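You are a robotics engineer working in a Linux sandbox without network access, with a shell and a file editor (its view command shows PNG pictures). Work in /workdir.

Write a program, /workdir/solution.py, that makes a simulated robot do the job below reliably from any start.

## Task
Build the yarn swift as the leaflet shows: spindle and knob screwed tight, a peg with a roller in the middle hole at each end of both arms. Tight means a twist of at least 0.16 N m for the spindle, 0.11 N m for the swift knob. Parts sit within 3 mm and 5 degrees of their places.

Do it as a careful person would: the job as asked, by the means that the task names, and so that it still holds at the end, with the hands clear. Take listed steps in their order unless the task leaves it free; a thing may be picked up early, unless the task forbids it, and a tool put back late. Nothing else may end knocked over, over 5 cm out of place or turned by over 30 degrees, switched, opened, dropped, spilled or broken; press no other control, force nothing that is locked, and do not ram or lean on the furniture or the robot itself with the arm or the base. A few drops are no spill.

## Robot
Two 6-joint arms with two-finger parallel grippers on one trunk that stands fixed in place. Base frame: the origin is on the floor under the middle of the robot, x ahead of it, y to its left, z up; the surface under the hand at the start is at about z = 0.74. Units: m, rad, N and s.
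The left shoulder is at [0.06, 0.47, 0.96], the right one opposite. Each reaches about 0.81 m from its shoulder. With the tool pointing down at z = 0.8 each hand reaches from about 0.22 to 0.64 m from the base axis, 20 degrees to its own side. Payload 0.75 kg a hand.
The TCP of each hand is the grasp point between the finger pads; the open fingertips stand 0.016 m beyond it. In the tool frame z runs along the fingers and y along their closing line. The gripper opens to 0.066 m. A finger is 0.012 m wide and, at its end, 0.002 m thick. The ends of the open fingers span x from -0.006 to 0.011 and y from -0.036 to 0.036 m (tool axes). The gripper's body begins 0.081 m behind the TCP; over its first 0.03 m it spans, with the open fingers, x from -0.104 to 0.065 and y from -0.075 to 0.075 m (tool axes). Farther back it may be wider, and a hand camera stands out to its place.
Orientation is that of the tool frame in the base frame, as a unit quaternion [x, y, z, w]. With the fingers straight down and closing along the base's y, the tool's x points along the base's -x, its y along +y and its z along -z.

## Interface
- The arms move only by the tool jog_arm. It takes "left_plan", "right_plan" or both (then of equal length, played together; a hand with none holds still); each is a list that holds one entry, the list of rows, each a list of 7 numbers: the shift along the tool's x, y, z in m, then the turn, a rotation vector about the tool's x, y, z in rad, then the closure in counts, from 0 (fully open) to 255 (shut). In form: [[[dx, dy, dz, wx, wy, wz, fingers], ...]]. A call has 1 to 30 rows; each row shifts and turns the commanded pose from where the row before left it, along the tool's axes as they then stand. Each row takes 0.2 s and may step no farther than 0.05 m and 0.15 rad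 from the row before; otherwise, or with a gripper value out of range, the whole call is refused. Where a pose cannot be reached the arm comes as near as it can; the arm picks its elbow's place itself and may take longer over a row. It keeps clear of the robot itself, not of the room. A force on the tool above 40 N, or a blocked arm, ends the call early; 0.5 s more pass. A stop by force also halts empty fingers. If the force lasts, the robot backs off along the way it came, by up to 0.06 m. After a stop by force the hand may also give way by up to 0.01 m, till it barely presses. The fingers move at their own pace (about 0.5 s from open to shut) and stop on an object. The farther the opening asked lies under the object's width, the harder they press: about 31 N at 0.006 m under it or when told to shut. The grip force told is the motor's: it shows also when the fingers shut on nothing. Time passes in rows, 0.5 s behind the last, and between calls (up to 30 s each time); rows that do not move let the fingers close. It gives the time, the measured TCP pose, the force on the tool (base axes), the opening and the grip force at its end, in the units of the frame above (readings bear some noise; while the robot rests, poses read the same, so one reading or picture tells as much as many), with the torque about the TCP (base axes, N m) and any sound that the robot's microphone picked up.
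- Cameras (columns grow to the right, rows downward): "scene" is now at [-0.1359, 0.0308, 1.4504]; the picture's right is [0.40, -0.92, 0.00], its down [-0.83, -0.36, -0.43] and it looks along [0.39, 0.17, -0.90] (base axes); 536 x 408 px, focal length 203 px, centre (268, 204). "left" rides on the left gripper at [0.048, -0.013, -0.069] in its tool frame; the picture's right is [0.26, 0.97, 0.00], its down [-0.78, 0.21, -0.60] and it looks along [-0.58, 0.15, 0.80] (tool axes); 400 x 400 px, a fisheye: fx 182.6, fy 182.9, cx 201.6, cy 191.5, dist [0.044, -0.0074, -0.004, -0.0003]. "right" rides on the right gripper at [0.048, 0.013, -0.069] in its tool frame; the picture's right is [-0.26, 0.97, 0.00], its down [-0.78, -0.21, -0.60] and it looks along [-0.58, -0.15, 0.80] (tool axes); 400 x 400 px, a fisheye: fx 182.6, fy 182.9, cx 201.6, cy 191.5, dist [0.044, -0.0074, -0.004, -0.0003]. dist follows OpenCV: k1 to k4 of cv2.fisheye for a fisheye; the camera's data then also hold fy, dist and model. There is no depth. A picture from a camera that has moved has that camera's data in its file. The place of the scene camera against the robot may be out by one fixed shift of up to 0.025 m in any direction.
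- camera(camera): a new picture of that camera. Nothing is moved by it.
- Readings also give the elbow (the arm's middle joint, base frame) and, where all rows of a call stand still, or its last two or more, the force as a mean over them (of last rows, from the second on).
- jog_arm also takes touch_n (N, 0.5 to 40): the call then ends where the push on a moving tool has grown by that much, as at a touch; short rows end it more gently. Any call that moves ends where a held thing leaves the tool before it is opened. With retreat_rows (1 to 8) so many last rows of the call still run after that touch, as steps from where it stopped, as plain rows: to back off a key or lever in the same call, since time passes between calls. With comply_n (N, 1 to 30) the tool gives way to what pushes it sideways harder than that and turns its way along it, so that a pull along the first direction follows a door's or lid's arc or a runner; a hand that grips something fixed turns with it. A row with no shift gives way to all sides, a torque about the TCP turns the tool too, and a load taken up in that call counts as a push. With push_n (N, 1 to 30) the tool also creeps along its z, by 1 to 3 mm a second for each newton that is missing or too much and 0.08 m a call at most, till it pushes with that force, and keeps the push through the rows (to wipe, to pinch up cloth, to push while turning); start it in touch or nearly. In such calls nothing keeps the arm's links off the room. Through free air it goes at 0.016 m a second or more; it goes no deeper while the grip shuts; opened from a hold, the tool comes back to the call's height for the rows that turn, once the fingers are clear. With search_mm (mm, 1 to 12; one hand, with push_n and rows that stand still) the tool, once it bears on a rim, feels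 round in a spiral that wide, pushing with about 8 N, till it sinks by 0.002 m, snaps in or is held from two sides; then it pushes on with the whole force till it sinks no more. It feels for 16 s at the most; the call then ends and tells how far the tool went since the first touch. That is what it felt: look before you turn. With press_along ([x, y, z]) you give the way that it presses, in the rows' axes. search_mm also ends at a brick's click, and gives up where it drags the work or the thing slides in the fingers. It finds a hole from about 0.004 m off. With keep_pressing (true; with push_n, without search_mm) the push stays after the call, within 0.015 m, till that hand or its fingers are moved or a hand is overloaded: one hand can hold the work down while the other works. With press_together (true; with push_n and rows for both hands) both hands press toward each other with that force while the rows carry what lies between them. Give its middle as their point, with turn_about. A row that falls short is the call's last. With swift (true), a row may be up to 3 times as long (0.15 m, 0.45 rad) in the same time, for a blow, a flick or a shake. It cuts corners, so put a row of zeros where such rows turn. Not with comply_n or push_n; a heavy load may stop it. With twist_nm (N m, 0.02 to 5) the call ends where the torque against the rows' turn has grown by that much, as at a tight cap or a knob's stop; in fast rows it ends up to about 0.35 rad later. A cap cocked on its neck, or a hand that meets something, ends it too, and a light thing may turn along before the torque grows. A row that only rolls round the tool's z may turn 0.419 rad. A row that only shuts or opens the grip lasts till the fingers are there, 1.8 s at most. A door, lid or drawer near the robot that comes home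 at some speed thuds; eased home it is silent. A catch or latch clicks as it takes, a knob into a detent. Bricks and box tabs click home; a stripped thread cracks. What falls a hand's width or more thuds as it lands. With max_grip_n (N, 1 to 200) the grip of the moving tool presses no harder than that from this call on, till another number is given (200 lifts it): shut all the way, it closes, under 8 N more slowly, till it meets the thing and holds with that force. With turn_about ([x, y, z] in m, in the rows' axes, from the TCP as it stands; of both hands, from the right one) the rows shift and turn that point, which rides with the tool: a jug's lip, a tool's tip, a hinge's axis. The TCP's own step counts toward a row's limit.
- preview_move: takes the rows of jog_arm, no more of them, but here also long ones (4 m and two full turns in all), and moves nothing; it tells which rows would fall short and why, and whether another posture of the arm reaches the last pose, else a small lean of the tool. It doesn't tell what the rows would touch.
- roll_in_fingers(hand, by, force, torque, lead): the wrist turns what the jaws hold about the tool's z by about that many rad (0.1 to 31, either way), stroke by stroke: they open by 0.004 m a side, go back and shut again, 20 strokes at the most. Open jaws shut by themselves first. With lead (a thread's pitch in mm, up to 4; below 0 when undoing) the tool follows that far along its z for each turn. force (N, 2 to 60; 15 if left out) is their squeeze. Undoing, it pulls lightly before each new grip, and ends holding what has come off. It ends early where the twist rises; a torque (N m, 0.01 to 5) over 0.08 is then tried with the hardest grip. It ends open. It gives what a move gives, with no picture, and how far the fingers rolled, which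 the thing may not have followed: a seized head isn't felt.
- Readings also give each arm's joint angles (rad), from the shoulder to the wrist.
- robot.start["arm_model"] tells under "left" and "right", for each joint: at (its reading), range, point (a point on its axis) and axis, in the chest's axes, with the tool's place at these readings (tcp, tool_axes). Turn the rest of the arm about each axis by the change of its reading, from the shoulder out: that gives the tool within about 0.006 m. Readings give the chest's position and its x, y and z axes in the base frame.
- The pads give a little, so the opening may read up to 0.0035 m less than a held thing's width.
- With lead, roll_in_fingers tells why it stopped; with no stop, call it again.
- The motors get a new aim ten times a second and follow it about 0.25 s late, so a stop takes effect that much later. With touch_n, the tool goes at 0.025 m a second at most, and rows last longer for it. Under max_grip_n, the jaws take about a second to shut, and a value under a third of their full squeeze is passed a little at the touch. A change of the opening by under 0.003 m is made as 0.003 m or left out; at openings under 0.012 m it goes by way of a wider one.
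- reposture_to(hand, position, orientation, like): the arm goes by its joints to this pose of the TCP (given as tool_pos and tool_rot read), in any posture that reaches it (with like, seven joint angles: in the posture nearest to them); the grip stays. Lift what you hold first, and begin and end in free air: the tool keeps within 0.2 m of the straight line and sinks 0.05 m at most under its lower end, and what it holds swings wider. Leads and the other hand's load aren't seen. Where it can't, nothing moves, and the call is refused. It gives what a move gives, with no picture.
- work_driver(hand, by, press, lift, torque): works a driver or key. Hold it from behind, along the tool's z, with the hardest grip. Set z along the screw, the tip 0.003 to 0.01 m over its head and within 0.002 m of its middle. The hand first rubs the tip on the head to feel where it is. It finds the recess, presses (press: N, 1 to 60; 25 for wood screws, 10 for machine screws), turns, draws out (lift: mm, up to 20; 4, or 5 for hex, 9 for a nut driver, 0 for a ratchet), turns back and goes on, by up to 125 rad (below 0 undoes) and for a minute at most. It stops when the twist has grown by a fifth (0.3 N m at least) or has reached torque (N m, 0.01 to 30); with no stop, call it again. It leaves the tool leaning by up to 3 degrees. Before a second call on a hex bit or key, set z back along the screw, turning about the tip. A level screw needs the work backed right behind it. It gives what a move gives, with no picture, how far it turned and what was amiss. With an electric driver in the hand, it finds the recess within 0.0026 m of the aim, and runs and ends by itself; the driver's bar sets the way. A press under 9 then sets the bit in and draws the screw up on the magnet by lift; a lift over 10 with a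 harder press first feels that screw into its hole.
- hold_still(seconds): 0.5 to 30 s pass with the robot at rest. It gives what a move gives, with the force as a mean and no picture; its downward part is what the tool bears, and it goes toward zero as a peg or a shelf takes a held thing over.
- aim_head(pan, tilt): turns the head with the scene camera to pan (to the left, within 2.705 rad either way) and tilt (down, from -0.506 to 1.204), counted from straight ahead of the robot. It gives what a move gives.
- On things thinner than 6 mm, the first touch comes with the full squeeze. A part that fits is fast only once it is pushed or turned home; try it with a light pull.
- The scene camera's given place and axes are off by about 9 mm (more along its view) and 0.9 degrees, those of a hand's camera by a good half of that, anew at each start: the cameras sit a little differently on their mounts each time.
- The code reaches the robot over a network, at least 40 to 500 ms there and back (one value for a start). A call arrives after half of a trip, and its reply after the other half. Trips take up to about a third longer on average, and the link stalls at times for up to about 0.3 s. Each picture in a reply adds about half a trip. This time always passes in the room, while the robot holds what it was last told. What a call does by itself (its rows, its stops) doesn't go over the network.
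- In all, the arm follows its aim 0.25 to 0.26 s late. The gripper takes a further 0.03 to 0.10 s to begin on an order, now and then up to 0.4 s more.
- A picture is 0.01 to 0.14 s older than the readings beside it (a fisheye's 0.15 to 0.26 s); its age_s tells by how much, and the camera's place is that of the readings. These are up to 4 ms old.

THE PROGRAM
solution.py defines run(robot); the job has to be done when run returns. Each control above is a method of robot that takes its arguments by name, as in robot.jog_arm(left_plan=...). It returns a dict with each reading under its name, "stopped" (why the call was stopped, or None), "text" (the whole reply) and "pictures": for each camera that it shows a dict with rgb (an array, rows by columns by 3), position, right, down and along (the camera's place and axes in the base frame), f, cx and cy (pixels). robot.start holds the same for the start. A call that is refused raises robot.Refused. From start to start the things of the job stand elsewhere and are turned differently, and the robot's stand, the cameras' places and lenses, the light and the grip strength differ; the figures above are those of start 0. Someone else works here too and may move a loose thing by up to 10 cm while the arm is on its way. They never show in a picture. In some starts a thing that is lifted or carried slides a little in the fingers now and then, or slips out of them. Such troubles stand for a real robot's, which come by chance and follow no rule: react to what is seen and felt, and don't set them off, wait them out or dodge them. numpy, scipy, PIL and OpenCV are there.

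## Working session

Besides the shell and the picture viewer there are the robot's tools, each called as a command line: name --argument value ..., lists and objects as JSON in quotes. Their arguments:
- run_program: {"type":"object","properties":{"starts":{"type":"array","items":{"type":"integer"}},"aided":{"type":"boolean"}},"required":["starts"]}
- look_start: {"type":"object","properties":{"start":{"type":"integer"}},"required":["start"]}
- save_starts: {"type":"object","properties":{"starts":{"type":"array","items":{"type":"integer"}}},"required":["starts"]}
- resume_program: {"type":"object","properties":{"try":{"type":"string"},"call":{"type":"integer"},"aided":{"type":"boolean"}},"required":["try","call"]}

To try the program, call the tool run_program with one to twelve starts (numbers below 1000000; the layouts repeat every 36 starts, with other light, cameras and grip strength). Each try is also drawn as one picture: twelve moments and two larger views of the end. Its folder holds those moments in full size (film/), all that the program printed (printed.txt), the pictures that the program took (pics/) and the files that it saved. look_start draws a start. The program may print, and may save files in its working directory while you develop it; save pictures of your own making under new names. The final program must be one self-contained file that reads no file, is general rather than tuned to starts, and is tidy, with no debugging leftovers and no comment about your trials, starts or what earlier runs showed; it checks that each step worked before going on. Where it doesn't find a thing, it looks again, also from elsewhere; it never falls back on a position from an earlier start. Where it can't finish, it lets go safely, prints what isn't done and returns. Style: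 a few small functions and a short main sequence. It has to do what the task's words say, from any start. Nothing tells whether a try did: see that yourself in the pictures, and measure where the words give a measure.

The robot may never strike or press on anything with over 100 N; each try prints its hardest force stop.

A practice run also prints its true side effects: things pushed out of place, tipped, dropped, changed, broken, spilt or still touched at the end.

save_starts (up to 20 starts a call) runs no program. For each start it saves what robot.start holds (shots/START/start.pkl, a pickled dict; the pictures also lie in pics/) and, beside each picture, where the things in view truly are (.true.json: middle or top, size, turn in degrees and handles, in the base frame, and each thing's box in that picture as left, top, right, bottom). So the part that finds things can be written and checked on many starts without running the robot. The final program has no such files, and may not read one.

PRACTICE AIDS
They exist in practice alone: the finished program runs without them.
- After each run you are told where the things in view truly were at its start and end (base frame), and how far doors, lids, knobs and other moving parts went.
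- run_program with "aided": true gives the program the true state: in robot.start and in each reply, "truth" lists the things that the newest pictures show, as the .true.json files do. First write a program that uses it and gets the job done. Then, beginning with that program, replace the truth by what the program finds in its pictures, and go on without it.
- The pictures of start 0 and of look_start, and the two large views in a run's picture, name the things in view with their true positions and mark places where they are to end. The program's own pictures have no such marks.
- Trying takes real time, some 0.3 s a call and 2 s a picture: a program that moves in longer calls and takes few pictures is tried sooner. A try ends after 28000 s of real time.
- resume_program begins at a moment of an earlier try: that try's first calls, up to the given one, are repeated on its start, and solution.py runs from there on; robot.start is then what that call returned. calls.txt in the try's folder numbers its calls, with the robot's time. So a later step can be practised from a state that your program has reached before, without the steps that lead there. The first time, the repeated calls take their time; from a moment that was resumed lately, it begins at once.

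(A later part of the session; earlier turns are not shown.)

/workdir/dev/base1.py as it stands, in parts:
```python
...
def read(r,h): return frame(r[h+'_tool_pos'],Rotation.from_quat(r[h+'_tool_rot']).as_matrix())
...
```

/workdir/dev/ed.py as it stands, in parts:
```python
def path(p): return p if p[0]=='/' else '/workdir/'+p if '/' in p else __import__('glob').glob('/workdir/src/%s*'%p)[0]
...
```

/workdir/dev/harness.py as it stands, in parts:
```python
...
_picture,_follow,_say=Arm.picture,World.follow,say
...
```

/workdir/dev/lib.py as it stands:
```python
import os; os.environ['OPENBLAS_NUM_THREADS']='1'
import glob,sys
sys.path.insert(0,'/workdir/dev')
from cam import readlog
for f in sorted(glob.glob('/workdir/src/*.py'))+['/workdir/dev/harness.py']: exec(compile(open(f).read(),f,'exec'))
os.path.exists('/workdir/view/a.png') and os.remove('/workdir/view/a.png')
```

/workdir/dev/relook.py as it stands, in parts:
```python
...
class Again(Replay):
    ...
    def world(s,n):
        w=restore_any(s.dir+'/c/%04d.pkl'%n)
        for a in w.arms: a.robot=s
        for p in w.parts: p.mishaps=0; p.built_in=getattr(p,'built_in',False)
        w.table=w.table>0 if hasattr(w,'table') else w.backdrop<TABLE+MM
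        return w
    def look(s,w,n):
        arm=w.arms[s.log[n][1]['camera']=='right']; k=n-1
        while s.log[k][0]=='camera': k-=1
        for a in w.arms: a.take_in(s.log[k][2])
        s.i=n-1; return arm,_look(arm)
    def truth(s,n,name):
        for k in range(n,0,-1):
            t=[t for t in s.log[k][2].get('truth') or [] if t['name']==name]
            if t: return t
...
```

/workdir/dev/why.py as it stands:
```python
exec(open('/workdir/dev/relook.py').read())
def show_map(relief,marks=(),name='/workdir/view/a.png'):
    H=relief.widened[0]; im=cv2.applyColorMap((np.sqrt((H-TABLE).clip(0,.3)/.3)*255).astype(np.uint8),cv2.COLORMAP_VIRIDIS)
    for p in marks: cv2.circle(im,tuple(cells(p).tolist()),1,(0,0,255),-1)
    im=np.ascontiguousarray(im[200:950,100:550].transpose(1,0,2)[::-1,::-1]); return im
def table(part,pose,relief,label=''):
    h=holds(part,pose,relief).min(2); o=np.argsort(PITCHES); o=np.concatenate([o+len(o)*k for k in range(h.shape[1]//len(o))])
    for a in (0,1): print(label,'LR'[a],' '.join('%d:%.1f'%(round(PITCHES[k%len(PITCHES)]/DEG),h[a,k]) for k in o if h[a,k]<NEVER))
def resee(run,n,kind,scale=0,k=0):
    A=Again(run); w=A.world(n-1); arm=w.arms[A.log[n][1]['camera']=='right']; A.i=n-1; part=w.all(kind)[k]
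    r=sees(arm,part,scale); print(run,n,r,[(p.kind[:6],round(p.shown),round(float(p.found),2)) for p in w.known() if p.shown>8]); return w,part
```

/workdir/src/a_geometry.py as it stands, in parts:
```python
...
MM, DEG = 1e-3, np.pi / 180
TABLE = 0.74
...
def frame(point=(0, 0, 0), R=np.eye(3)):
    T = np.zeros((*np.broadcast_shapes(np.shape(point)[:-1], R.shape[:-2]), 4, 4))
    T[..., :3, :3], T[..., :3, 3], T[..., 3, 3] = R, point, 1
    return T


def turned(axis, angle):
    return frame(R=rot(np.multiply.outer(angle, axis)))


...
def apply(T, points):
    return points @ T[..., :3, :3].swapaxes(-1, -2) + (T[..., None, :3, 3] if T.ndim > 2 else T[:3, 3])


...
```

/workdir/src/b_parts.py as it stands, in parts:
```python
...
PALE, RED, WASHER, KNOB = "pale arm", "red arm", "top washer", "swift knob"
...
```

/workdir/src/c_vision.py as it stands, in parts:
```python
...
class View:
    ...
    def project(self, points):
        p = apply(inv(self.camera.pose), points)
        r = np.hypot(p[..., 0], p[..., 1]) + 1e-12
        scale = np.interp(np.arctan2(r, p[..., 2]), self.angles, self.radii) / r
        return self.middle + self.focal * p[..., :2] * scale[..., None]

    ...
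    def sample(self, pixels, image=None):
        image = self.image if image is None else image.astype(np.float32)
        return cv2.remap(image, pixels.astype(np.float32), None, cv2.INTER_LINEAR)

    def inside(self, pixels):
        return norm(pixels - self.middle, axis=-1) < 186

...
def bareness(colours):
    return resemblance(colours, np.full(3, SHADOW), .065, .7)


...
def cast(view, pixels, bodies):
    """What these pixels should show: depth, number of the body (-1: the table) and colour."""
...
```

View /workdir/view/a.png

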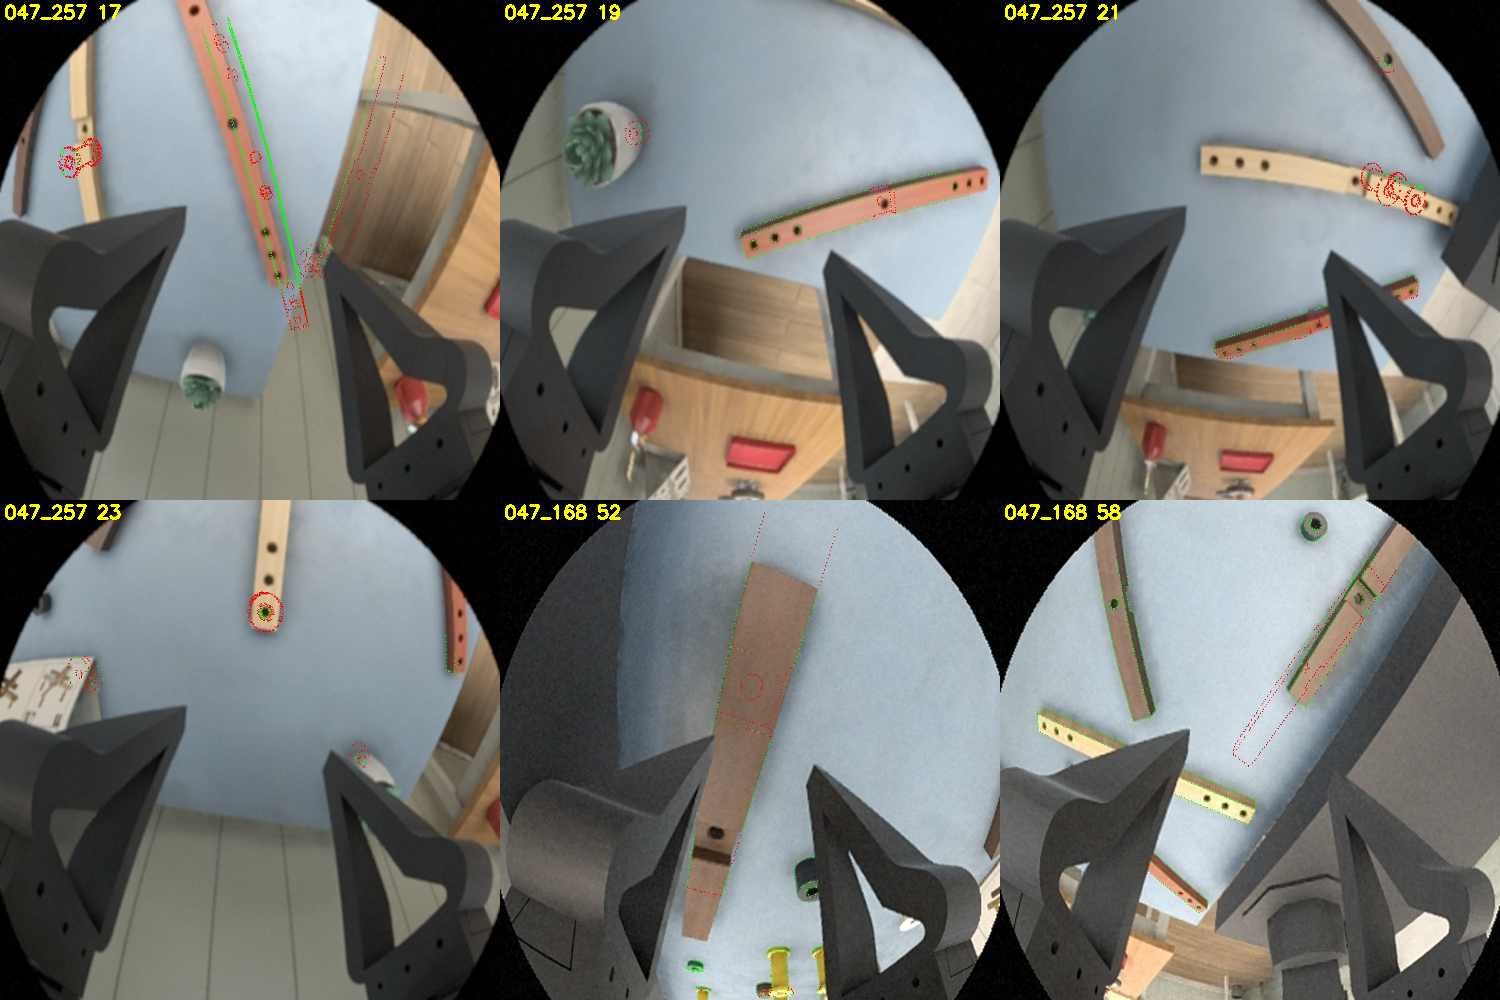

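```bash
cd /workdir && cat src/b_parts.py && sed -n 1,204p src/c_vision.py
```

```text
# ---------------------------------------------------------------- shapes, in mm

# Red, green and blue of a top face over those of the table; then the shade of a side face.
COLOURS = dict(
    walnut=(.80, .57, .44, .45), pale=(1.53, 1.14, .76, .53), red=(1.3, .66, .47, .48),
    black=(.55, .48, .44, .42), white=(1.72, 1.5, 1.35, .48), green=(.65, .97, .55, .46),
    yellow=(1.72, 1.37, .44, .57), brass=(1.3, .95, .4, .55), steel=(1.15, 1., .92, .7),
    peg=(1.5, 1.1, .72, .72), rack=(1.19, .79, .48, .55), finger=(.3, .27, .25, .9))


class Solid:
    """A convex body with its faces and with sample points along its edges."""

    def __init__(self, corners, colour, shade=1.0, step=1.5):
        self.corners = corners = np.array(corners, float) * MM
        self.colour = np.array(COLOURS[colour]) * [shade, shade, shade, 1]
        self.shiny = colour == "steel"
        hull = ConvexHull(corners)
        self.planes = np.unique(hull.equations.round(7), axis=0)
        normals, edges, long = hull.equations[:, :3], [], []
        for i, k in np.ndindex(hull.neighbors.shape):
            j = hull.neighbors[i, k]
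            a, b = corners[np.delete(hull.simplices[i], k)]
            length = norm(b - a)
            if j > i and normals[i] @ normals[j] < .9995 and length > .3 * MM:
                n = int(np.ceil(length / (step * MM)))
                edges += [(a + (b - a) * (m + .5) / n, (b - a) / n, normals[i], normals[j]) for m in range(n)]
                long += [length > 90 * MM] * n
        self.edges, self.long = np.array(edges), np.array(long)


def box(xs, ys, zs, colour, **more):
    return Solid(list(itertools.product(xs, ys, zs)), colour, **more)


def circles(profile, x=0):
    angles = np.arange(32) * np.pi / 16
    return [(x + d / 2 * np.cos(a), d / 2 * np.sin(a), z) for d, z in profile for a in angles]


def lathe(profile, colour, **more):
    """A round body from (diameter, height) pairs."""
    return Solid(circles(profile), colour, **more)


def rod(diameter, low, high, colour, **more):
    return lathe([(diameter, low), (diameter, high)], colour, **more)


class Bore(Solid):
    """A dark upright hole, or the paler lip around one."""

    def __init__(self, diameter, low, high, colour, x=0, lip=False):
        super().__init__(circles([(diameter, low), (diameter, high)], x), colour, shade=.65 if lip else .33)
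        self.radius, self.ends = diameter / 2 * MM, np.array([(x, 0, low), (x, 0, high)]) * MM
        self.through = not (x or lip)
        heights = self.edges[:, 0, 2] / MM
        rim = (heights > high - .01) | (heights < low + .01) & self.through
        self.edges, self.long = self.edges[rim], self.long[rim]
        self.edges[:, 2], self.edges[:, 3] = Z, -Z


def chamfered_bore(low, high, colour, diameter=10.8, lip=1.):
    return [Bore(diameter + 2 * lip, high - lip, high, colour, lip=True), Bore(diameter, low + lip, high - lip, colour)]


def bar(length, colour, notch_up, peg_holes=()):
    def level(z):
        return z if notch_up else 20 - z

    end = length / 2
    cheek = [(14.3, 10), (14.3, 18.5), (15.8, 20), (end, 20), (end, 10)]
    return [box((-end, end), (-14, 14), (level(0), 10), colour),
            *[Solid([(side * x, y, level(z)) for x, z in cheek for y in (-14, 14)], colour) for side in (-1, 1)],
            *([Bore(10.8, 1, 9, colour)] if notch_up else chamfered_bore(10, 20, colour)),
            *[Bore(10.4, 5, 19, colour, side * x) for x in peg_holes for side in (-1, 1)]]


def fingers(opening):
    """The two fingers in the tool frame."""
    shape = [(-1.4, 0, 16.9), (8.5, 0, 16.9), (-1.4, 1.6, 16.9), (8.5, 1.6, 16.9),
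             (-29.4, 7.8, -60), (23.5, 7.8, -60), (-29.4, 20, -60), (23.5, 36, -60)]
    return [Solid([(x, side * (opening / MM / 2 + y), z) for x, y, z in shape], "finger") for side in (-1, 1)]


def knuckles(opening):
    """The bulges at the fingers' roots, which also hide part of the picture."""
    shape = [(x, y, z) for x, z in ((13, -16), (33, -45), (33, -75), (0, -75)) for y in (5, 45)]
    return [Solid([(x, side * (opening / MM / 2 + y), z) for x, y, z in shape], "finger", step=99) for side in (-1, 1)]


PALM = box((-104, 65), (-75, 75), (-240, -66), "finger", step=999)
BASE, FOOT, SPINDLE, SLEEVE, THRUST = "swift base", "cross foot", "spindle", "riser sleeve", "thrust washer"
PALE, RED, WASHER, KNOB = "pale arm", "red arm", "top washer", "swift knob"
PEG, ROLLER, RACK = "wooden peg", "yarn roller", "peg block"
BARS = (BASE, FOOT, PALE, RED)
OBLONG = (*BARS, RACK)
RACK_HOLES = (-45, 0, 45, 90, -90)  # the last one is the spindle's
SHAPES = {
    BASE: bar(260, "walnut", True),
    FOOT: bar(260, "walnut", False),
    PALE: bar(390, "pale", True, (120, 150, 180)),
    RED: bar(390, "red", False, (120, 150, 180)),
    SPINDLE: [rod(28, 18, 34, "brass"), lathe([(6, 3), (7.6, 4), (7.6, 18)], "steel"), rod(10, 34, 89.3, "steel"),
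              lathe([(7.6, 89.3), (7.6, 103), (5.6, 104)], "steel")],
    SLEEVE: [rod(26, 0, 20, "black"), *chamfered_bore(0, 20, "black")],
    THRUST: [rod(44, 0, 8, "white"), Bore(11, 1, 7, "white")],
    WASHER: [rod(26, 0, 8, "green"), *chamfered_bore(0, 8, "green")],
    KNOB: [lathe([(34, 0), (34, 15), (24, 20)], "walnut", shade=1.1)],
    PEG: [lathe([(7.5, 0), (9.9, 1.5), (9.9, 83.5), (7.5, 85)], "peg")],
    ROLLER: [lathe([(21, 45), (32, 48), (32, 50)], "yellow"), rod(21, 5, 45, "yellow"),
             lathe([(32, 0), (32, 2), (21, 5)], "yellow"), *chamfered_bore(0, 50, "yellow", 11, 1.4)],
    RACK: [box((-110, 110), (-30, 30), (0, 22), "rack")],
}


class Body:
    """Solids that move as one."""

    parent, missing, built_in = None, False, False

    def __init__(self, solids, pose=None):
        self.solids = solids
        corners = np.vstack([solid.corners for solid in solids])
        self.low, self.high = corners.min(0), corners.max(0)
        self.bounds = np.c_[np.vstack([np.eye(3), -np.eye(3)]), np.r_[-self.high, self.low]]
        if pose is not None:
            self.pose = pose


PLATE = Body([box((-240, 183), (-600, 600), (770, 832), "black", step=999)], np.eye(4))
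MOUNTS = Body([box((-100, 170), (y - 110, y + 110), (832, 1050), "black", step=999) for y in (-470, 470)], np.eye(4))


# ---------------------------------------------------------------- pictures

TINT = np.eye(3) - 1 / 6  # counts a change of hue twice as much as one of brightness
SHADOW = .82  # the table's brightness right beside a thing
HAND_SHADOW = .62  # the shade of any face between the fingers


class View:
    """A picture of a fisheye hand camera."""

    def __init__(self, picture, camera, hands):
        self.image = cv2.GaussianBlur(picture["rgb"].astype(np.float32), (0, 0), .6)
        self.camera, self.hands, self.white = camera, hands, 255
        self.focal = np.array([picture["f"], picture["fy"]])
        self.middle = np.array([picture["cx"], picture["cy"]])
        self.angles = np.linspace(0, 1.45, 500)
        self.radii = self.angles * np.polyval([*picture["dist"][::-1], 1], self.angles ** 2)

    def project(self, points):
        p = apply(inv(self.camera.pose), points)
        r = np.hypot(p[..., 0], p[..., 1]) + 1e-12
        scale = np.interp(np.arctan2(r, p[..., 2]), self.angles, self.radii) / r
        return self.middle + self.focal * p[..., :2] * scale[..., None]

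    def rays(self, pixels):
        p = (pixels - self.middle) / self.focal
        r = norm(p, axis=-1, keepdims=True) + 1e-12
        angle, pose = np.interp(r, self.radii, self.angles), self.camera.pose
        return pose[:3, 3], np.concatenate([np.sin(angle) * p / r, np.cos(angle)], -1) @ pose[:3, :3].T

    def on_plane(self, pixels, z):
        eye, rays = self.rays(pixels)
        return eye + rays * (z - eye[2]) / np.minimum(rays[..., 2:], -.01)

    def sample(self, pixels, image=None):
        image = self.image if image is None else image.astype(np.float32)
        return cv2.remap(image, pixels.astype(np.float32), None, cv2.INTER_LINEAR)

    def inside(self, pixels):
        return norm(pixels - self.middle, axis=-1) < 186

    def looks(self, colour):
        """How a colour comes out, without and with some glare on it."""
        return [np.minimum(colour + glare * np.array(COLOURS["white"][:3]) * colour[..., 1:2], self.white) for glare in (0, .16)]


def resemblance(colours, colour, hue_leeway, light_leeway):
    """How much, from 0 to 1, these colours look like that one."""
    hue = norm(unit(colours) - unit(colour), axis=-1)
    light = np.log(norm(colours, axis=-1) / norm(colour) + 1e-3)
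    return np.exp(-(hue / hue_leeway) ** 4 - (light / light_leeway) ** 4)


def bareness(colours):
    return resemblance(colours, np.full(3, SHADOW), .065, .7)


def enter(planes, eye, rays):
    """Where rays enter a convex body: whether, how far from the eye and through which face."""
    slope = planes[:, :3] @ rays.T
    reach = -(planes[:, :3] @ eye + planes[:, 3])[:, None] / (slope + 1e-15)
    front = np.where(slope < 0, reach, -9)
    near, far = front.max(0), np.where(slope < 0, 9, reach).min(0)
    return (near < far) & (far > 0), near, front


def cast(view, pixels, bodies):
    """What these pixels should show: depth, number of the body (-1: the table) and colour."""
    eye, rays = view.rays(pixels)
    depth, owner, colour = np.full(len(rays), 9.), np.full(len(rays), -1), np.ones_like(rays)
    shade, beyond_hole = np.ones(len(rays)), np.zeros(len(rays), bool)
    for number, body in enumerate(bodies):
        pose = body.pose
        start, along = (eye - pose[:3, 3]) @ pose[:3, :3], rays @ pose[:3, :3]
        some = np.flatnonzero(enter(body.bounds, start, along)[0])
        for solid in body.solids[::-1]:  # its bores come first, and take their rays from the rest
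            if not len(some):
                break
            if isinstance(solid, Bore):
                reach = (solid.ends[:, 2:] - start[2]) / along[some, 2]
                out, hit = norm(start + reach[..., None] * along[some] - solid.ends[:, None], axis=2) < solid.radius + .1 * MM
                hit &= along[some, 2] < 0
                near, up, tested, some = reach[0], np.ones(len(some)), some, some[~hit]
                if solid.through and body.parent is view.camera.parent:
                    beyond_hole[tested], hit = hit & out, hit & ~out
            else:
                hit, near, front = enter(solid.planes, start, along[some])
                up, tested = (solid.planes[:, :3] @ pose[2, :3])[front.argmax(0)].clip(-.4, 1), some
            hit &= (near < depth[tested]) & (near > 0)
            depth[tested[hit]], owner[tested[hit]], colour[tested[hit]] = near[hit], number, solid.colour[:3]
            shade[tested[hit]] = solid.colour[3] + (1 - solid.colour[3]) * up[hit]
    from_hand = norm(eye + depth[:, None] * rays - view.camera.parent.pose[:3, 3], axis=1)
    shade += (HAND_SHADOW - shade) * np.interp(from_hand, (.018, .06), (.9, 0))
    shade[beyond_hole & (owner >= 0)] *= .45
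    return depth, owner, np.minimum(colour * shade[:, None], view.white)


EDGE = np.dtype([("local", float, 3), ("point", float, 3), ("step", float, 3), ("owner", int), ("long", bool),
                 ("shiny", bool), ("pixel", float, 2), ("normal", float, 2), ("mean", float, 3),
                 ("contrast", float, 3), ("weight", float), ("crease", bool), ("sure", bool), ("vague", bool)])


def contours(body, number, eye):
    """The points on a body's rims and creases that face the eye."""
    pose, found = body.pose, []
    for solid in body.solids:
        points, steps, one, other = solid.edges.transpose(1, 0, 2)
        sight = (eye - pose[:3, 3]) @ pose[:3, :3] - points
        sees_one, sees_other = (sight * one).sum(1) > 0, (sight * other).sum(1) > 0
        keep = (sees_one != sees_other) | sees_one & ((one * other).sum(1) < .8)
        edges = np.zeros(keep.sum(), EDGE)
        edges["local"], edges["long"], edges["crease"] = points[keep], solid.long[keep], (sees_one & sees_other)[keep]
        edges["point"], edges["step"] = apply(pose, points[keep]), steps[keep] @ pose[:3, :3].T
        edges["owner"], edges["shiny"] = number, solid.shiny
        found.append(edges)
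    return np.concatenate(found)


def outline(view, bodies, others):
    """The edges of these bodies that the picture should show, with the contrast across each."""
    eye = view.camera.pose[:3, 3]
    edges = np.concatenate([contours(body, number, eye) for number, body in enumerate(bodies)])
    edges["pixel"] = view.project(edges["point"])
    tangent = view.project(edges["point"] + edges["step"]) - edges["pixel"]
    edges["normal"] = unit(tangent[:, ::-1] * [-1, 1])
    spaced = np.diff(np.cumsum(norm(tangent, axis=1).clip(0, 2)) // 2, prepend=0) > 0
    edges = edges[spaced & view.inside(edges["pixel"])]
    across = edges["pixel"] + np.array([0, .9, -.9, 2.3, -2.3])[:, None, None] * edges["normal"]
    free = (cast(view, np.vstack(across[[0, 3, 4]]), view.hands)[1].reshape(3, -1) < 0).all(0)
    edges, across = edges[free], across[:, free]
    depth, owner, colour = cast(view, np.vstack(across), [*bodies, *others, PLATE])
    colour[owner < 0] = SHADOW
    depth, owner, colour = depth.reshape(5, -1), owner.reshape(5, -1), colour.reshape(5, -1, 3)
    edges["mean"] = colour[1:].mean(0)
    edges["contrast"] = (colour[1::2] - colour[2::2]).mean(0) / edges["mean"] @ TINT
    size = norm(edges["contrast"], axis=1)
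    clutter = norm((colour[1:3] - colour[3:]) / edges["mean"] @ TINT, axis=2).sum(0)
    before_table = view.camera.world.table[tuple(cells(view.on_plane(edges["pixel"], TABLE)).T[::-1])]
    edges["vague"] = edges["shiny"] | (owner[3:] < 0).any(0) & ~before_table  # there, any contrast will do
    edges["weight"] = np.where(edges["vague"], .5, (size / .4).clip(0, 1) ** 2 * size / (size + 1.5 * clutter + 1e-6))
    distance = norm(edges["point"] - eye, axis=1)
    edges["sure"] = ~edges["shiny"] | (distance < .16)  # from afar, glints on steel blur its edges
    plain = (depth[0] > distance - .7 * MM) & ~(edges["shiny"] & edges["crease"])
    return edges[plain & (owner[1:3] == edges["owner"]).any(0) & (edges["weight"] > .15)]


def likeness(edges, difference):
    """How strongly, and how well (0 to 1), colour differences across edges agree with those expected."""
    seen = difference / edges["mean"] @ TINT
    size = np.sqrt(np.einsum("...k,...k", seen, seen)) + 1e-6
    strength = np.where(edges["vague"], size, np.einsum("...k,...k", seen, unit(edges["contrast"])))
    enough = np.where(edges["vague"], .25, .5 * norm(edges["contrast"], axis=1))
    return strength, (strength / enough).clip(0, 1) * (strength / size) ** 2


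def match(view, edges, pixels, reach):
    """Looks across each edge for its place in the picture; gives those places and how good they are."""
    offsets = np.arange(-reach - 1.5, reach + 1.6, .5)
    profile = view.sample(pixels + offsets[:, None, None] * edges["normal"])
    strength, good = likeness(edges, profile[4:] - profile[:-4])
    before, here, after, offsets = strength[:-2], strength[1:-1], strength[2:], offsets[3:-3]
    good = good[1:-1] * (here >= before) * (here > after)
    merit = good * np.exp(-.5 * (offsets[:, None] / reach) ** 2) * (1 + .1 * here.clip(0, 2))
    best = merit.argmax(0), np.arange(len(edges))
    fine = .25 * ((before - after) / np.minimum(before - 2 * here + after, -1e-6))[best].clip(-1, 1)
    return pixels + (offsets[best[0]] + fine)[:, None] * edges["normal"], good[best] * (good[best] > .2)


def search(view, edges, guesses):
    """Anneals random guesses (body, guess, step) toward the steps that lay the edges best on the picture."""
    def moved(some, steps):
        steps = steps[some["owner"]].swapaxes(0, 1)
        return view.project(some["point"] + steps[..., :3] + np.cross(steps[..., 3:], some["point"]))

    some = np.concatenate([kind[::len(kind) // 50 + 1] for kind in (edges[edges["long"]], edges[~edges["long"]])])
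    doubt = np.std(moved(some, guesses[:, :50]) - some["pixel"])
    best, scale, count = np.zeros_like(guesses[:, :1]), 1., guesses.shape[1]
    while doubt * scale > 1.2:
        guesses = np.roll(guesses, 7, axis=1)
        steps = np.concatenate([best, best[:, np.arange(count) % best.shape[1]] + scale * guesses], 1)
        pixels, width = moved(some, steps), np.clip(doubt * scale / 2.5, 1.5, 4) * some["normal"]
        good = likeness(some, view.sample(pixels + width) - view.sample(pixels - width))[1]
        merit = good @ some["weight"] / some["weight"].sum()
        merit -= .006 * ((pixels - some["pixel"]) ** 2).mean((1, 2)) / doubt ** 2
        best, scale = steps[:, np.argsort(-merit)[:12]], scale * .5
    return moved(edges, best[:, :1])[0]


def slopes(view, edges):
    """How far each edge moves along its normal, in pixels, for a step about the origin."""
    pixels = view.project(edges["point"] + np.vstack([np.zeros(3), 1e-5 * np.eye(3)])[:, None])
    slope = ((pixels[1:] - pixels[0]) * edges["normal"]).sum(2).T / 1e-5
    return pixels[0], np.c_[slope, np.cross(edges["point"], slope)]


def share_found(body, edges, found):
    """The share of a body's outline that was found. Of a loose one, each kind of edge must fit, more so if it is sought."""
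    weight = edges["weight"] * edges["sure"] * ~edges["crease"]
    sorts = [edges["long"], ~edges["long"], edges["shiny"] & body.missing & (not body.parent)] * (not body.built_in)
    sorts = [weight * sort for sort in sorts if weight @ sort > 10] or [weight]
    shares = [sort @ (found * (1 + .5 * edges["shiny"])) / max(sort.sum(), 1e-6) for sort in sorts]
    return min(shares) if body.missing else np.sqrt(min(shares) * max(shares))
```

```bash
cd /workdir && ls -t dev | head -40 | tr '\n' ' '; cat dev/relook.py; cat dev/ed.py; cat src/e_arm.py
```

```text
pivot.py why.py l footerr.py sm.py harness.py relook.py lean.py foot.py final.sh dry.py held.py w both.sh finder.py joints.py sinks.py bias2.py m.py bias.py tr.py worlds.py replay.py x0.py raw.py jfit.py lib.py ov.py lg ed.py mk.sh colfit.py armrows.pkl armfit.py bundle.pkl bundle.py fitted.pkl fitted.txt parts0.py mounts.pkl exec(open('/workdir/dev/lib.py').read()); exec(open('/workdir/dev/replay.py').read()); exec(open('/workdir/dev/worlds.py').read())
os.makedirs('/tmp/re',exist_ok=True); os.chdir('/tmp/re')
def say(*a): pass
class Again(Replay):
    def __init__(s,name,first=0):
        s.dir=glob.glob('/workdir/runs/'+name)[0]; Replay.__init__(s,s.dir); s.log=[None]*first+s.log
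    def world(s,n):
        w=restore_any(s.dir+'/c/%04d.pkl'%n)
        for a in w.arms: a.robot=s
        for p in w.parts: p.mishaps=0; p.built_in=getattr(p,'built_in',False)
        w.table=w.table>0 if hasattr(w,'table') else w.backdrop<TABLE+MM
        return w
    def look(s,w,n):
        arm=w.arms[s.log[n][1]['camera']=='right']; k=n-1
        while s.log[k][0]=='camera': k-=1
        for a in w.arms: a.take_in(s.log[k][2])
        s.i=n-1; return arm,_look(arm)
    def truth(s,n,name):
        for k in range(n,0,-1):
            t=[t for t in s.log[k][2].get('truth') or [] if t['name']==name]
            if t: return t
def tilt(p): return np.degrees(np.arccos(p.pose[2,2]))
def path(p): return p if p[0]=='/' else '/workdir/'+p if '/' in p else __import__('glob').glob('/workdir/src/%s*'%p)[0]
def sub(p,a,b,n=1):
    p=path(p); s=open(p).read(); assert s.count(a)==n,(s.count(a),a); open(p,'w').write(s.replace(a,b))
def span(p,a,b,new):
    p=path(p); s=open(p).read(); i=s.index(a); j=s.index(b,i+1) if b else len(s); open(p,'w').write(s[:i]+new+s[j:])
# ---------------------------------------------------------------- the arms

LOWEST = np.array([-3.0, -1.78, .36, -1.9, .12, -2.95])
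HIGHEST = np.array([3.0, 1.20, 2.75, 1.9, 2.15, 2.95])
LAG = np.array([4.5, 0, 7, 3, 3, 5]) * 1e-3  # rad by which friction keeps each joint short of its aim
LIFT_LAG = np.array([0, .024, 0, 0, 0, 0])  # and so much more for each metre of reach
RUN_UP = np.array([24, 40, 30, 24, 26, 32]) * 1e-3  # rad that bring each joint to a steady slide
STIFFNESS = np.array([170, 200, 220, 30, 80, 30])  # N m / rad
WOBBLE = spread(1.2, 1.2, .8, .25, .25, .6)  # the part of the tool's error that changes from pose to pose
WIDE, EMPTY = .066, .004


def shoulder(side):
    return np.array([.06, .47 * side, .96])


def forward(side, joints):
    """The tool's pose, and its step for a turn of each joint."""
    links = ((0, 0, 0), (.0595, 0, .3), (0, 0, .3), (0, 0, 0), (0, 0, 0), (0, 0, .1998))
    T, axes, pivots = frame(shoulder(side)), [], []
    for angle, axis, link in zip(np.moveaxis(joints, -1, 0), (-side * Z, Y, Y, -side * Z, Y, -side * Z), links):
        T = T @ turned(axis, angle)
        axes.append(T[..., :3, :3] @ axis)
        pivots.append(T[..., :3, 3])
        T = T @ frame(link)
    return T, np.moveaxis(np.concatenate([np.cross(axes, T[..., :3, 3] - np.array(pivots)), axes], -1), 0, -1)


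def backward(side, T, elbow=0.):
    """The joint angles for a pose of the tool, drawn in as far as it takes to keep the elbow bent by so much."""
    x, y, z = np.moveaxis(T[..., :3, 3] - .1998 * T[..., :3, 2] - shoulder(side), -1, 0)
    upper, crook = np.hypot(.0595, .3), np.arctan2(.0595, .3)
    bend = np.arccos(np.clip((x * x + y * y + z * z - upper ** 2 - .09) / (.6 * upper), -1, 1)).clip(elbow - crook)
    swing = np.arctan2(y, x)
    lean = np.arctan2(np.hypot(x, y), z) - np.arctan2(.3 * np.sin(bend), upper + .3 * np.cos(bend))
    M = np.moveaxis(turned(Y, -lean - bend) @ turned(Z, -swing) @ T, (-2, -1), (0, 1))
    return np.stack([-side * swing, lean - crook, bend + crook, -side * np.arctan2(M[1, 2], M[0, 2]),
                     np.arccos(np.clip(M[2, 2], -1, 1)), -side * np.arctan2(M[2, 1], -M[2, 0])], -1)


def leeway(joints):
    """How far the nearest joint is from its limit."""
    return np.minimum(joints - LOWEST, HIGHEST - joints).min(-1)


class Arm(Node):
    """One arm with its camera. Its pose is the true one: the reading plus the estimated errors.

    These are the wobble (6), the joints' offsets (6) and sag (3), and the shoulder's shift (3).
    """

    def __init__(self, world, robot, name):
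        super().__init__(world, None, np.zeros(18), np.r_[WOBBLE, .02, .015, .015, .05, .03, .03, [.02] * 3, [.005] * 3])
        self.robot, self.name, self.side = robot, name, 1 if name == "left" else -1
        self.take_in(robot.start)
        self.aim, self.closure, self.push, self.looked_at = self.reading, 0, 0, self.joints
        self.aim_known, self.sag, self.lead = False, np.array([0, -.007, -.011, 0, 0, 0]), np.zeros(6)
        picture = robot.start["pictures"][name]
        axes = Rotation.from_matrix(np.array([picture[key] for key in ("right", "down", "along")]).T).as_matrix()
        mount = inv(self.reading) @ frame(picture["position"], axes)
        self.camera = Node(world, self, mount, spread(4, 4, 5, .3, .3, .3))
        self.table_colour = np.array([130., 148, 162])
        world.arms.append(self)

    def errors(self, joints):
        steps = forward(self.side, joints)[1]
        same = np.broadcast_to(np.eye(6), steps.shape)
        return np.concatenate([same, steps, (steps * steps[..., 2:3, :])[..., [1, 2, 4]], same[..., :3]], -1)

    @property
    def load(self):
        return next((part for part in self.world.parts if part.parent is self), None)

    @property
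    def other(self):
        return next(arm for arm in self.world.arms if arm is not self)

    @property
    def pose(self):
        return nudge(self.reading, self.effect @ self.local)

    def corrected(self, local, step):
        return local + step

    def lever(self):
        lever = np.zeros((6, len(self.world.cov)))
        lever[:, self.block] = about(self.pose[:3, 3]) @ self.effect
        return lever

    def pose_at(self, joints):
        return nudge(forward(self.side, joints)[0], self.errors(joints) @ self.local)

    def joints_for(self, pose, elbow=0.):
        """The joint readings at which the tool truly has this pose, whether or not the joints go so far."""
        joints = backward(self.side, pose, elbow)
        for _ in range(2):
            joints = backward(self.side, nudge(pose, -self.errors(joints) @ self.local), elbow)
        return joints

    def take_in(self, reply):
        turn = Rotation.from_quat(reply[self.name + "_tool_rot"]).as_matrix()
        self.reading = frame(reply[self.name + "_tool_pos"], turn)
        self.joints = backward(self.side, self.reading)
        self.effect = self.errors(self.joints)
        self.opening = reply[self.name + "_grip_width"]
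        self.force, self.twist = np.array(reply[self.name + "_contact_force"]), reply[self.name + "_ft_torque"][2]
        return reply

    def send(self, aims):
        """Commands these poses, a row each, and keeps track of where the robot is aiming."""
        for first in range(0, len(aims), 30):
            poses = [self.aim, *aims[first:first + 30]]
            rows = [[*gap(np.eye(4), inv(a) @ b).tolist(), self.closure] for a, b in zip(poses, poses[1:])]
            reply = self.take_in(self.robot.jog_arm(**{self.name + "_plan": [rows]}))
            self.aim = poses[-1]
            if reply["stopped"] or "out of reach" in reply["text"] or norm(gap(self.aim, self.reading)[:3]) > .07:
                self.aim, self.aim_known = self.reading, False
                raise Trouble(reply["stopped"] or "the hand fell short of its aim")
            if self.load and self.opening < EMPTY:
                raise Trouble(f"the {self.load.kind} has slipped out")

    def regain_aim(self):
        """Tells the robot, in free air, to aim just where it is thought to."""
        if not self.aim_known:
            joints = self.joints.clip(LOWEST + .15, HIGHEST - .1)
            pose = forward(self.side, joints)[0]
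            try:
                self.take_in(self.robot.reposture_to(
                    hand=self.name, position=pose[:3, 3].tolist(), like=np.insert(joints, 2, 0).tolist(),
                    orientation=Rotation.from_matrix(pose[:3, :3]).as_quat().tolist()))
            except self.robot.Refused as refusal:
                raise Trouble(refusal) from None
            self.aim, self.aim_known = pose, True

    def run(self, way, push=0., trust=0.):
        """Goes through these joint angles, aiming off by what sag, friction and a downward push will take.

        Trust is the share of the remaining miss that is put down to sag.
        """
        aims, levers = [self.aim], -forward(self.side, way)[1][:, 2]
        for row, (last, joints, lever) in enumerate(zip([self.joints, *way], way, levers), 1):
            bent = lever * np.interp(row, (0, 3 if push else 1), (self.push, push)) / STIFFNESS
            self.lead = np.clip(self.lead + 2 * (joints - last), -LAG - 2 * LIFT_LAG * lever, LAG)
            self.lead[1] *= push <= 0
            aim = np.clip(joints + self.sag + self.lead + bent, LOWEST, HIGHEST)
            aims += list(between(aims[-1], forward(self.side, aim)[0], .048))
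        self.push = push
        self.send(aims[1:])
        self.sag += trust * np.clip(way[-1] - self.joints, -.02, .02)

    def line(self, pose, pace=.02, trust=0.):
        """Moves straight to a pose, by at most pace a row."""
        self.run(self.joints_for(between(self.pose, pose, pace)), trust=trust)

    def approach(self, pose, trust):
        """Comes down on a pose in free air, always in the same way, and learns from what is amiss."""
        joints, above = self.joints_for(raised(pose, [0, .005]))
        run_up = RUN_UP * np.where([0, 0, 1, 0, 1, 0], np.sign(above - joints), [1, -1, 0, -1, 0, 1])
        self.run(joints + np.outer([1, 1, .8, .6, .45, .3, .15, 0], run_up), trust=trust)
        say('approach', mm(gap(pose, self.pose)))  #dev

    def grip(self, opening):
        before, self.closure = self.closure, int(np.clip(round(255 * (1 - opening / WIDE)), 0, 255))
        if self.closure != before:
            self.send([self.aim])

    def steady_twist(self):
        return np.mean([self.twist] + [self.robot.hold_still(seconds=.5)[self.name + "_ft_torque"][2] for _ in range(3)])

    def picture(self):
        """Takes a picture and scales its colours to those of the table."""
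        kept = np.exp(-.02 - norm(self.joints - self.looked_at) / .8)
        wobble, cov = slice(self.block.start, self.block.start + 6), self.world.cov
        self.local, self.looked_at = self.local * np.r_[[kept] * 6, [1] * 12], self.joints
        cov[wobble] *= kept
        cov[:, wobble] *= kept
        cov[wobble, wobble] += np.diag((1 - kept ** 2) * WOBBLE ** 2 + spread(0, 0, 0, .1, .1, .4) ** 2)
        hands = [Fixture(arm, fingers(arm.opening) + knuckles(arm.opening) + [PALM] * (arm is not self)) for arm in self.world.arms]
        view = View(self.robot.camera(camera=self.name)["pictures"][self.name], self.camera, hands)
        pixels = np.mgrid[10:400:12, 10:300:12].reshape(2, -1).T
        x, y, _ = view.on_plane(pixels, TABLE).T
        bare = view.inside(pixels) & (.2 < x) & (x < .65) & (-.35 < y) & (y < .85)
        colours = view.sample(pixels[None])[0]
        bare &= cast(view, pixels, [PLATE, *hands, *self.world.known()])[1] < 0
        bare &= resemblance(colours, self.table_colour, .08, 1.5) > .5
        if bare.sum() > 20:
            self.table_colour = np.median(colours[bare], 0)
        view.image, view.white = view.image / self.table_colour.astype(np.float32), view.white / self.table_colour
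        return view

    def find_camera(self):
        """Finds how the camera sits on the hand from the outlines of the fingers."""
        for opening in (WIDE, .04, .02):
            self.grip(opening)
            view = self.picture()
            view.hands = [Fixture(self, knuckles(self.opening) + [box((-60, 20), (-99, 99), (-70, -42), "finger", step=999)])]
            self.world.fit(view, [Fixture(self, fingers(self.opening))], needed=.25)
        self.grip(WIDE)
```

```bash
cd /workdir && cat dev/finder.py | head -40; cat > /tmp/col.py <<'E'
exec(open('/workdir/dev/why.py').read())
for d in sorted(glob.glob('/workdir/runs/04[0-7]_start*')):
    run=os.path.basename(d)
    try: A=Again(run)
    except Exception as e: continue
    out={PALE:[],RED:[]}
    for n in range(15,32):
        if n>=len(A.log) or A.log[n][0]!='camera': continue
        try: w=A.world(n-1)
        except Exception: continue
        arm,view=A.look(w,n)
        for kind in out:
            t=A.truth(n,kind)
            if not t: continue
            t=t[0]; P=frame(np.r_[t['middle'][:2],TABLE])@turned(Z,t['turn']*DEG) if 'turn' in t else None
            if P is None: print(t); raise SystemExit
            px=view.project(apply(P,np.array([(x,0,.02) for x in np.r_[-.1:-.03:.005,.03:.1:.005]])))
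            ok=view.inside(px)&(cast(view,px,view.hands)[1]<0)
            c=view.sample(px[None])[0][ok]; c=c[bareness(c)<.1]
            if len(c)>10: out[kind].append(np.median(c,0))
    print(run[2:],*[' | '+k[:3]+' '+' '.join('%.2f'%(c[1]/c[0]) for c in v) for k,v in out.items()])
E
timeout 500 python3 /tmp/col.py 2>&1 | tail -50
```

```text
exec(open('/workdir/dev/relook.py').read())
DEV.save=bool(os.environ.get('S'))
OUT=[]
def say(*a):
    if a[0]=='VOTES': V.append(sum(a[1]))
    if a[0]=='SPOT': OUT.append((DEV.n,)+a[1:])
short=lambda k: k.split()[0] if k in(PALE,RED,THRUST) else k.split()[-1]
def views_of(s):
    if s<120: return survey_views('/workdir/runs/030_start%d'%s)
    r=Replay(sorted(glob.glob('/workdir/runs/*_start%d'%s))[0]); world=World(); L,R=Arm(world,r,'left'),Arm(world,r,'right')
    for A in (L,R): A.find_camera()
    def views():
        for i in range(r.i+1,45):
            n,kw,rep=r.log[i]
            if n=='camera' and kw['camera']!='scene':
                for B in (L,R): B.take_in(r.log[i-1][2])
                yield i,(L if kw['camera']=='left' else R)
    return world,views()
for s in map(int,sys.argv[1:]):
    world,views=views_of(s); OUT.clear(); V=[]; t0=time.process_time(); Q=[]
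    for i,A in views:
        view=_picture(A); DEV.notes=[]; _follow(world,view)
        spot_missing(view,world,.7); tell_feet_apart(view,world); i<53 and map_table(view,world)
        sp=world.all(SPINDLE)[0]
        if sp.known and sp.shown>20: Q.append('%.2f'%sp.found)
    E={}
    for p in world.known():
        ts=[p.centre-t['centre'] for t in ALLT[s%36] if t['name']==p.kind]
        if ts and (len(ts)==4 or p.kind not in(PEG,ROLLER)): E[p]=min(ts,key=norm)/MM
    m=np.median(list(E.values()),0); sp=world.all(SPINDLE)[0]
    t=[t for t in ALLT[s%36] if t['name']==SPINDLE]
    ang='%.0f'%np.degrees(np.arccos(np.clip(true_pose(t[0])[:3,2]@sp.pose[:3,2],-1,1))) if t and sp.known else '-'
    false=[(o[0],short(o[1])) for o in OUT if o[-1] and min(norm(p.centre/MM-o[5]) for p in world.parts if p.kind==o[1] or {p.kind,o[1]}=={BASE,FOOT})>35]
    print('==',s,'cpu %.0f'%(time.process_time()-t0),'missing',*[short(p.kind) for p in world.parts if p.missing],'| odd',*[(short(p.kind),e.round()) for p,e in E.items() if norm(e-m)>12],'| false',*false,'| votes',V[-1],'| spindle',ang,*Q[:7],flush=True)
    if os.environ.get('K'):
        for o in OUT:
            if os.environ['K'] in o[1]: print('   ',o[0],o[2],'%.0f %.2f'%o[3:5],o[5],o[6],bool(o[7]))
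    pickle.dump([o[:-1]+(bool(o[-1]),) for o in OUT],open('/tmp/out%d.pkl'%s,'wb'))
    with open('/workdir/dev/w/%d.pkl'%(s%36),'wb') as f:
        for A in world.arms: A.robot=None
{'name': 'pale arm', 'centre': [0.467, 0.476, 0.75], 'size': [0.39, 0.028, 0.02], 'yaw': -170.0, 'tilt': 0, 'foot_top_z': [0.74, 0.76]}
```

```bash
cd /workdir && sed -i "s/t\['middle'\]/t['centre']/; s/t\['turn'\]\*DEG) if 'turn' in t/t['yaw']*DEG) if 'yaw' in t/" /tmp/col.py && timeout 550 python3 /tmp/col.py 2>&1 | tail -50
```

```text
Traceback (most recent call last):
  File "/tmp/col.py", line 17, in <module>
    px=view.project(apply(P,np.array([(x,0,.02) for x in np.r_[-.1:-.03:.005,.03:.1:.005]])))
       ^^^^^^^^^^^^
AttributeError: 'list' object has no attribute 'project'
```

```bash
cd /workdir && grep -n "_look\|_picture\|_follow" dev/harness.py dev/lib.py | head; python3 - <<'E'
s=open('/tmp/col.py').read()
s=s.replace("arm,view=A.look(w,n)","arm=w.arms[A.log[n][1]['camera']=='right']; A.i=n-1; view=_picture(arm)")
open('/tmp/col.py','w').write(s)
E
timeout 550 python3 /tmp/col.py 2>&1 | tail -50
```

```text
dev/harness.py:73:_picture,_follow,_say=Arm.picture,World.follow,say
dev/harness.py:74:def _look(arm): arm.view=_picture(arm); return _follow(arm.world,arm.view)
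dev/harness.py:78:    return _picture(self)
dev/harness.py:80:    DEV.notes=[]; t=time.process_time(); r=_follow(self,view); report(self); say('  wobble',mm(view.camera.parent.local[:6]),'cpu',time.process_time()-t); return r
0_start121  | pal 0.75 0.79 0.76 0.74 0.74  | red 0.48 0.55 0.62 0.50
0_start137  | pal 0.76 0.84 0.76 0.75  | red 0.59 0.60 0.55 0.55 0.49
0_start138  | pal 0.74 0.78 0.74 0.74  | red 0.51 0.55 0.48 0.49 0.48
0_start142  | pal 0.83 0.73  | red 0.73 0.46
1_start121  | pal 0.75 0.77 0.74 0.74 0.74  | red 0.48 0.55 0.58 0.50
1_start133  | pal 0.71 0.76 0.73  | red 0.46 0.51 0.51 0.68
1_start138  | pal 0.74 0.78 0.73 0.75  | red 0.51 0.55 0.47 0.49 0.49
1_start141  | pal   | red 
2_start144  | pal 0.74 0.75 0.76 0.74 0.73  | red 0.66 0.53 0.72 0.50 0.49
2_start157  | pal 0.72 0.79 0.77 0.72 0.73  | red 0.46 0.50 0.69 0.47
2_start158  | pal 0.76 0.74 0.74  | red 0.52 0.63 0.50
2_start161  | pal 0.79 0.76 0.80 0.84  | red 0.51 0.57 0.82 0.55 0.63 0.67
2_start162  | pal 0.77 0.73 0.74 0.74 0.74  | red 0.49 0.69 0.50 0.49 0.55
2_start163  | pal 0.75 0.73 0.73 0.72 0.72  | red 0.57 0.55 0.49 0.50
2_start164  | pal 0.76 0.76 0.79  | red 0.51 0.53 0.52
2_start174  | pal 0.73 0.75 0.74 0.73  | red 0.49 0.54 0.60 0.50 0.48
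3_start142  | pal 0.81 0.74  | red 0.46
3_start178  | pal 0.85 0.77  | red 0.84 0.47
4_start145  | pal 0.76 0.80  | red 0.71 0.58 0.80
4_start146  | pal 0.77 0.88 0.74 0.73 0.74  | red 0.60 0.51 0.49 0.51
4_start147  | pal 0.76 0.75 0.79  | red 0.50 0.52 0.73 0.51
4_start148  | pal 0.89 0.77 0.73 0.72  | red 0.50 0.78 0.61
4_start149  | pal 0.81 0.74 0.73  | red 0.55 0.56 0.50
4_start150  | pal 0.76 0.74 0.74 0.74  | red 0.48 0.52 0.54 0.50
4_start151  | pal 0.75 0.75 0.73 0.73  | red 0.55 0.74 0.51 0.49 0.53
4_start152  | pal 0.73 0.74 0.72  | red 0.51 0.68 0.74 0.49
5_start153  | pal 0.76 0.73 0.74 0.74 0.74  | red 0.50 0.52 0.50 0.54
5_start154  | pal 0.79 0.75  | red 0.49 0.54 0.58 0.48
5_start155  | pal 0.76 0.77 0.74 0.72  | red 0.47 0.51 0.49 0.51 0.47
5_start156  | pal 0.88 0.81 0.74 0.73  | red 0.53 0.61 0.53 0.49
5_start159  | pal 0.73 0.73 0.73 0.72 0.72  | red 0.50 0.50 0.49 0.51
5_start160  | pal 0.78 0.76 0.87  | red 0.51 0.56 0.51
5_start185  | pal 0.82 0.78 0.73  | red 0.54 0.54 0.52
5_start214  | pal 0.87  | red 0.72 0.71 0.56
6_start185  | pal   | red 
7_start165  | pal 0.74 0.76  | red 0.78 0.53 0.48
7_start166  | pal 0.74 0.73 0.73 0.74  | red 0.57 0.52 0.48 0.49
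7_start167  | pal 0.78 0.74 0.75 0.75 0.80  | red 0.70 0.51 0.51 0.50 0.52 0.63
7_start168  | pal 0.77 0.76 0.84  | red 0.49 0.55 0.53
7_start169  | pal 0.73 0.77 0.74  | red 0.47 0.56 0.48
7_start195  | pal 0.74 0.73 0.74 0.73 0.74  | red 0.52 0.50 0.52
7_start221  | pal 0.79 0.76 0.72  | red 0.56 0.57 0.51
7_start257  | pal 0.77  | red 0.60 0.61 0.67
```

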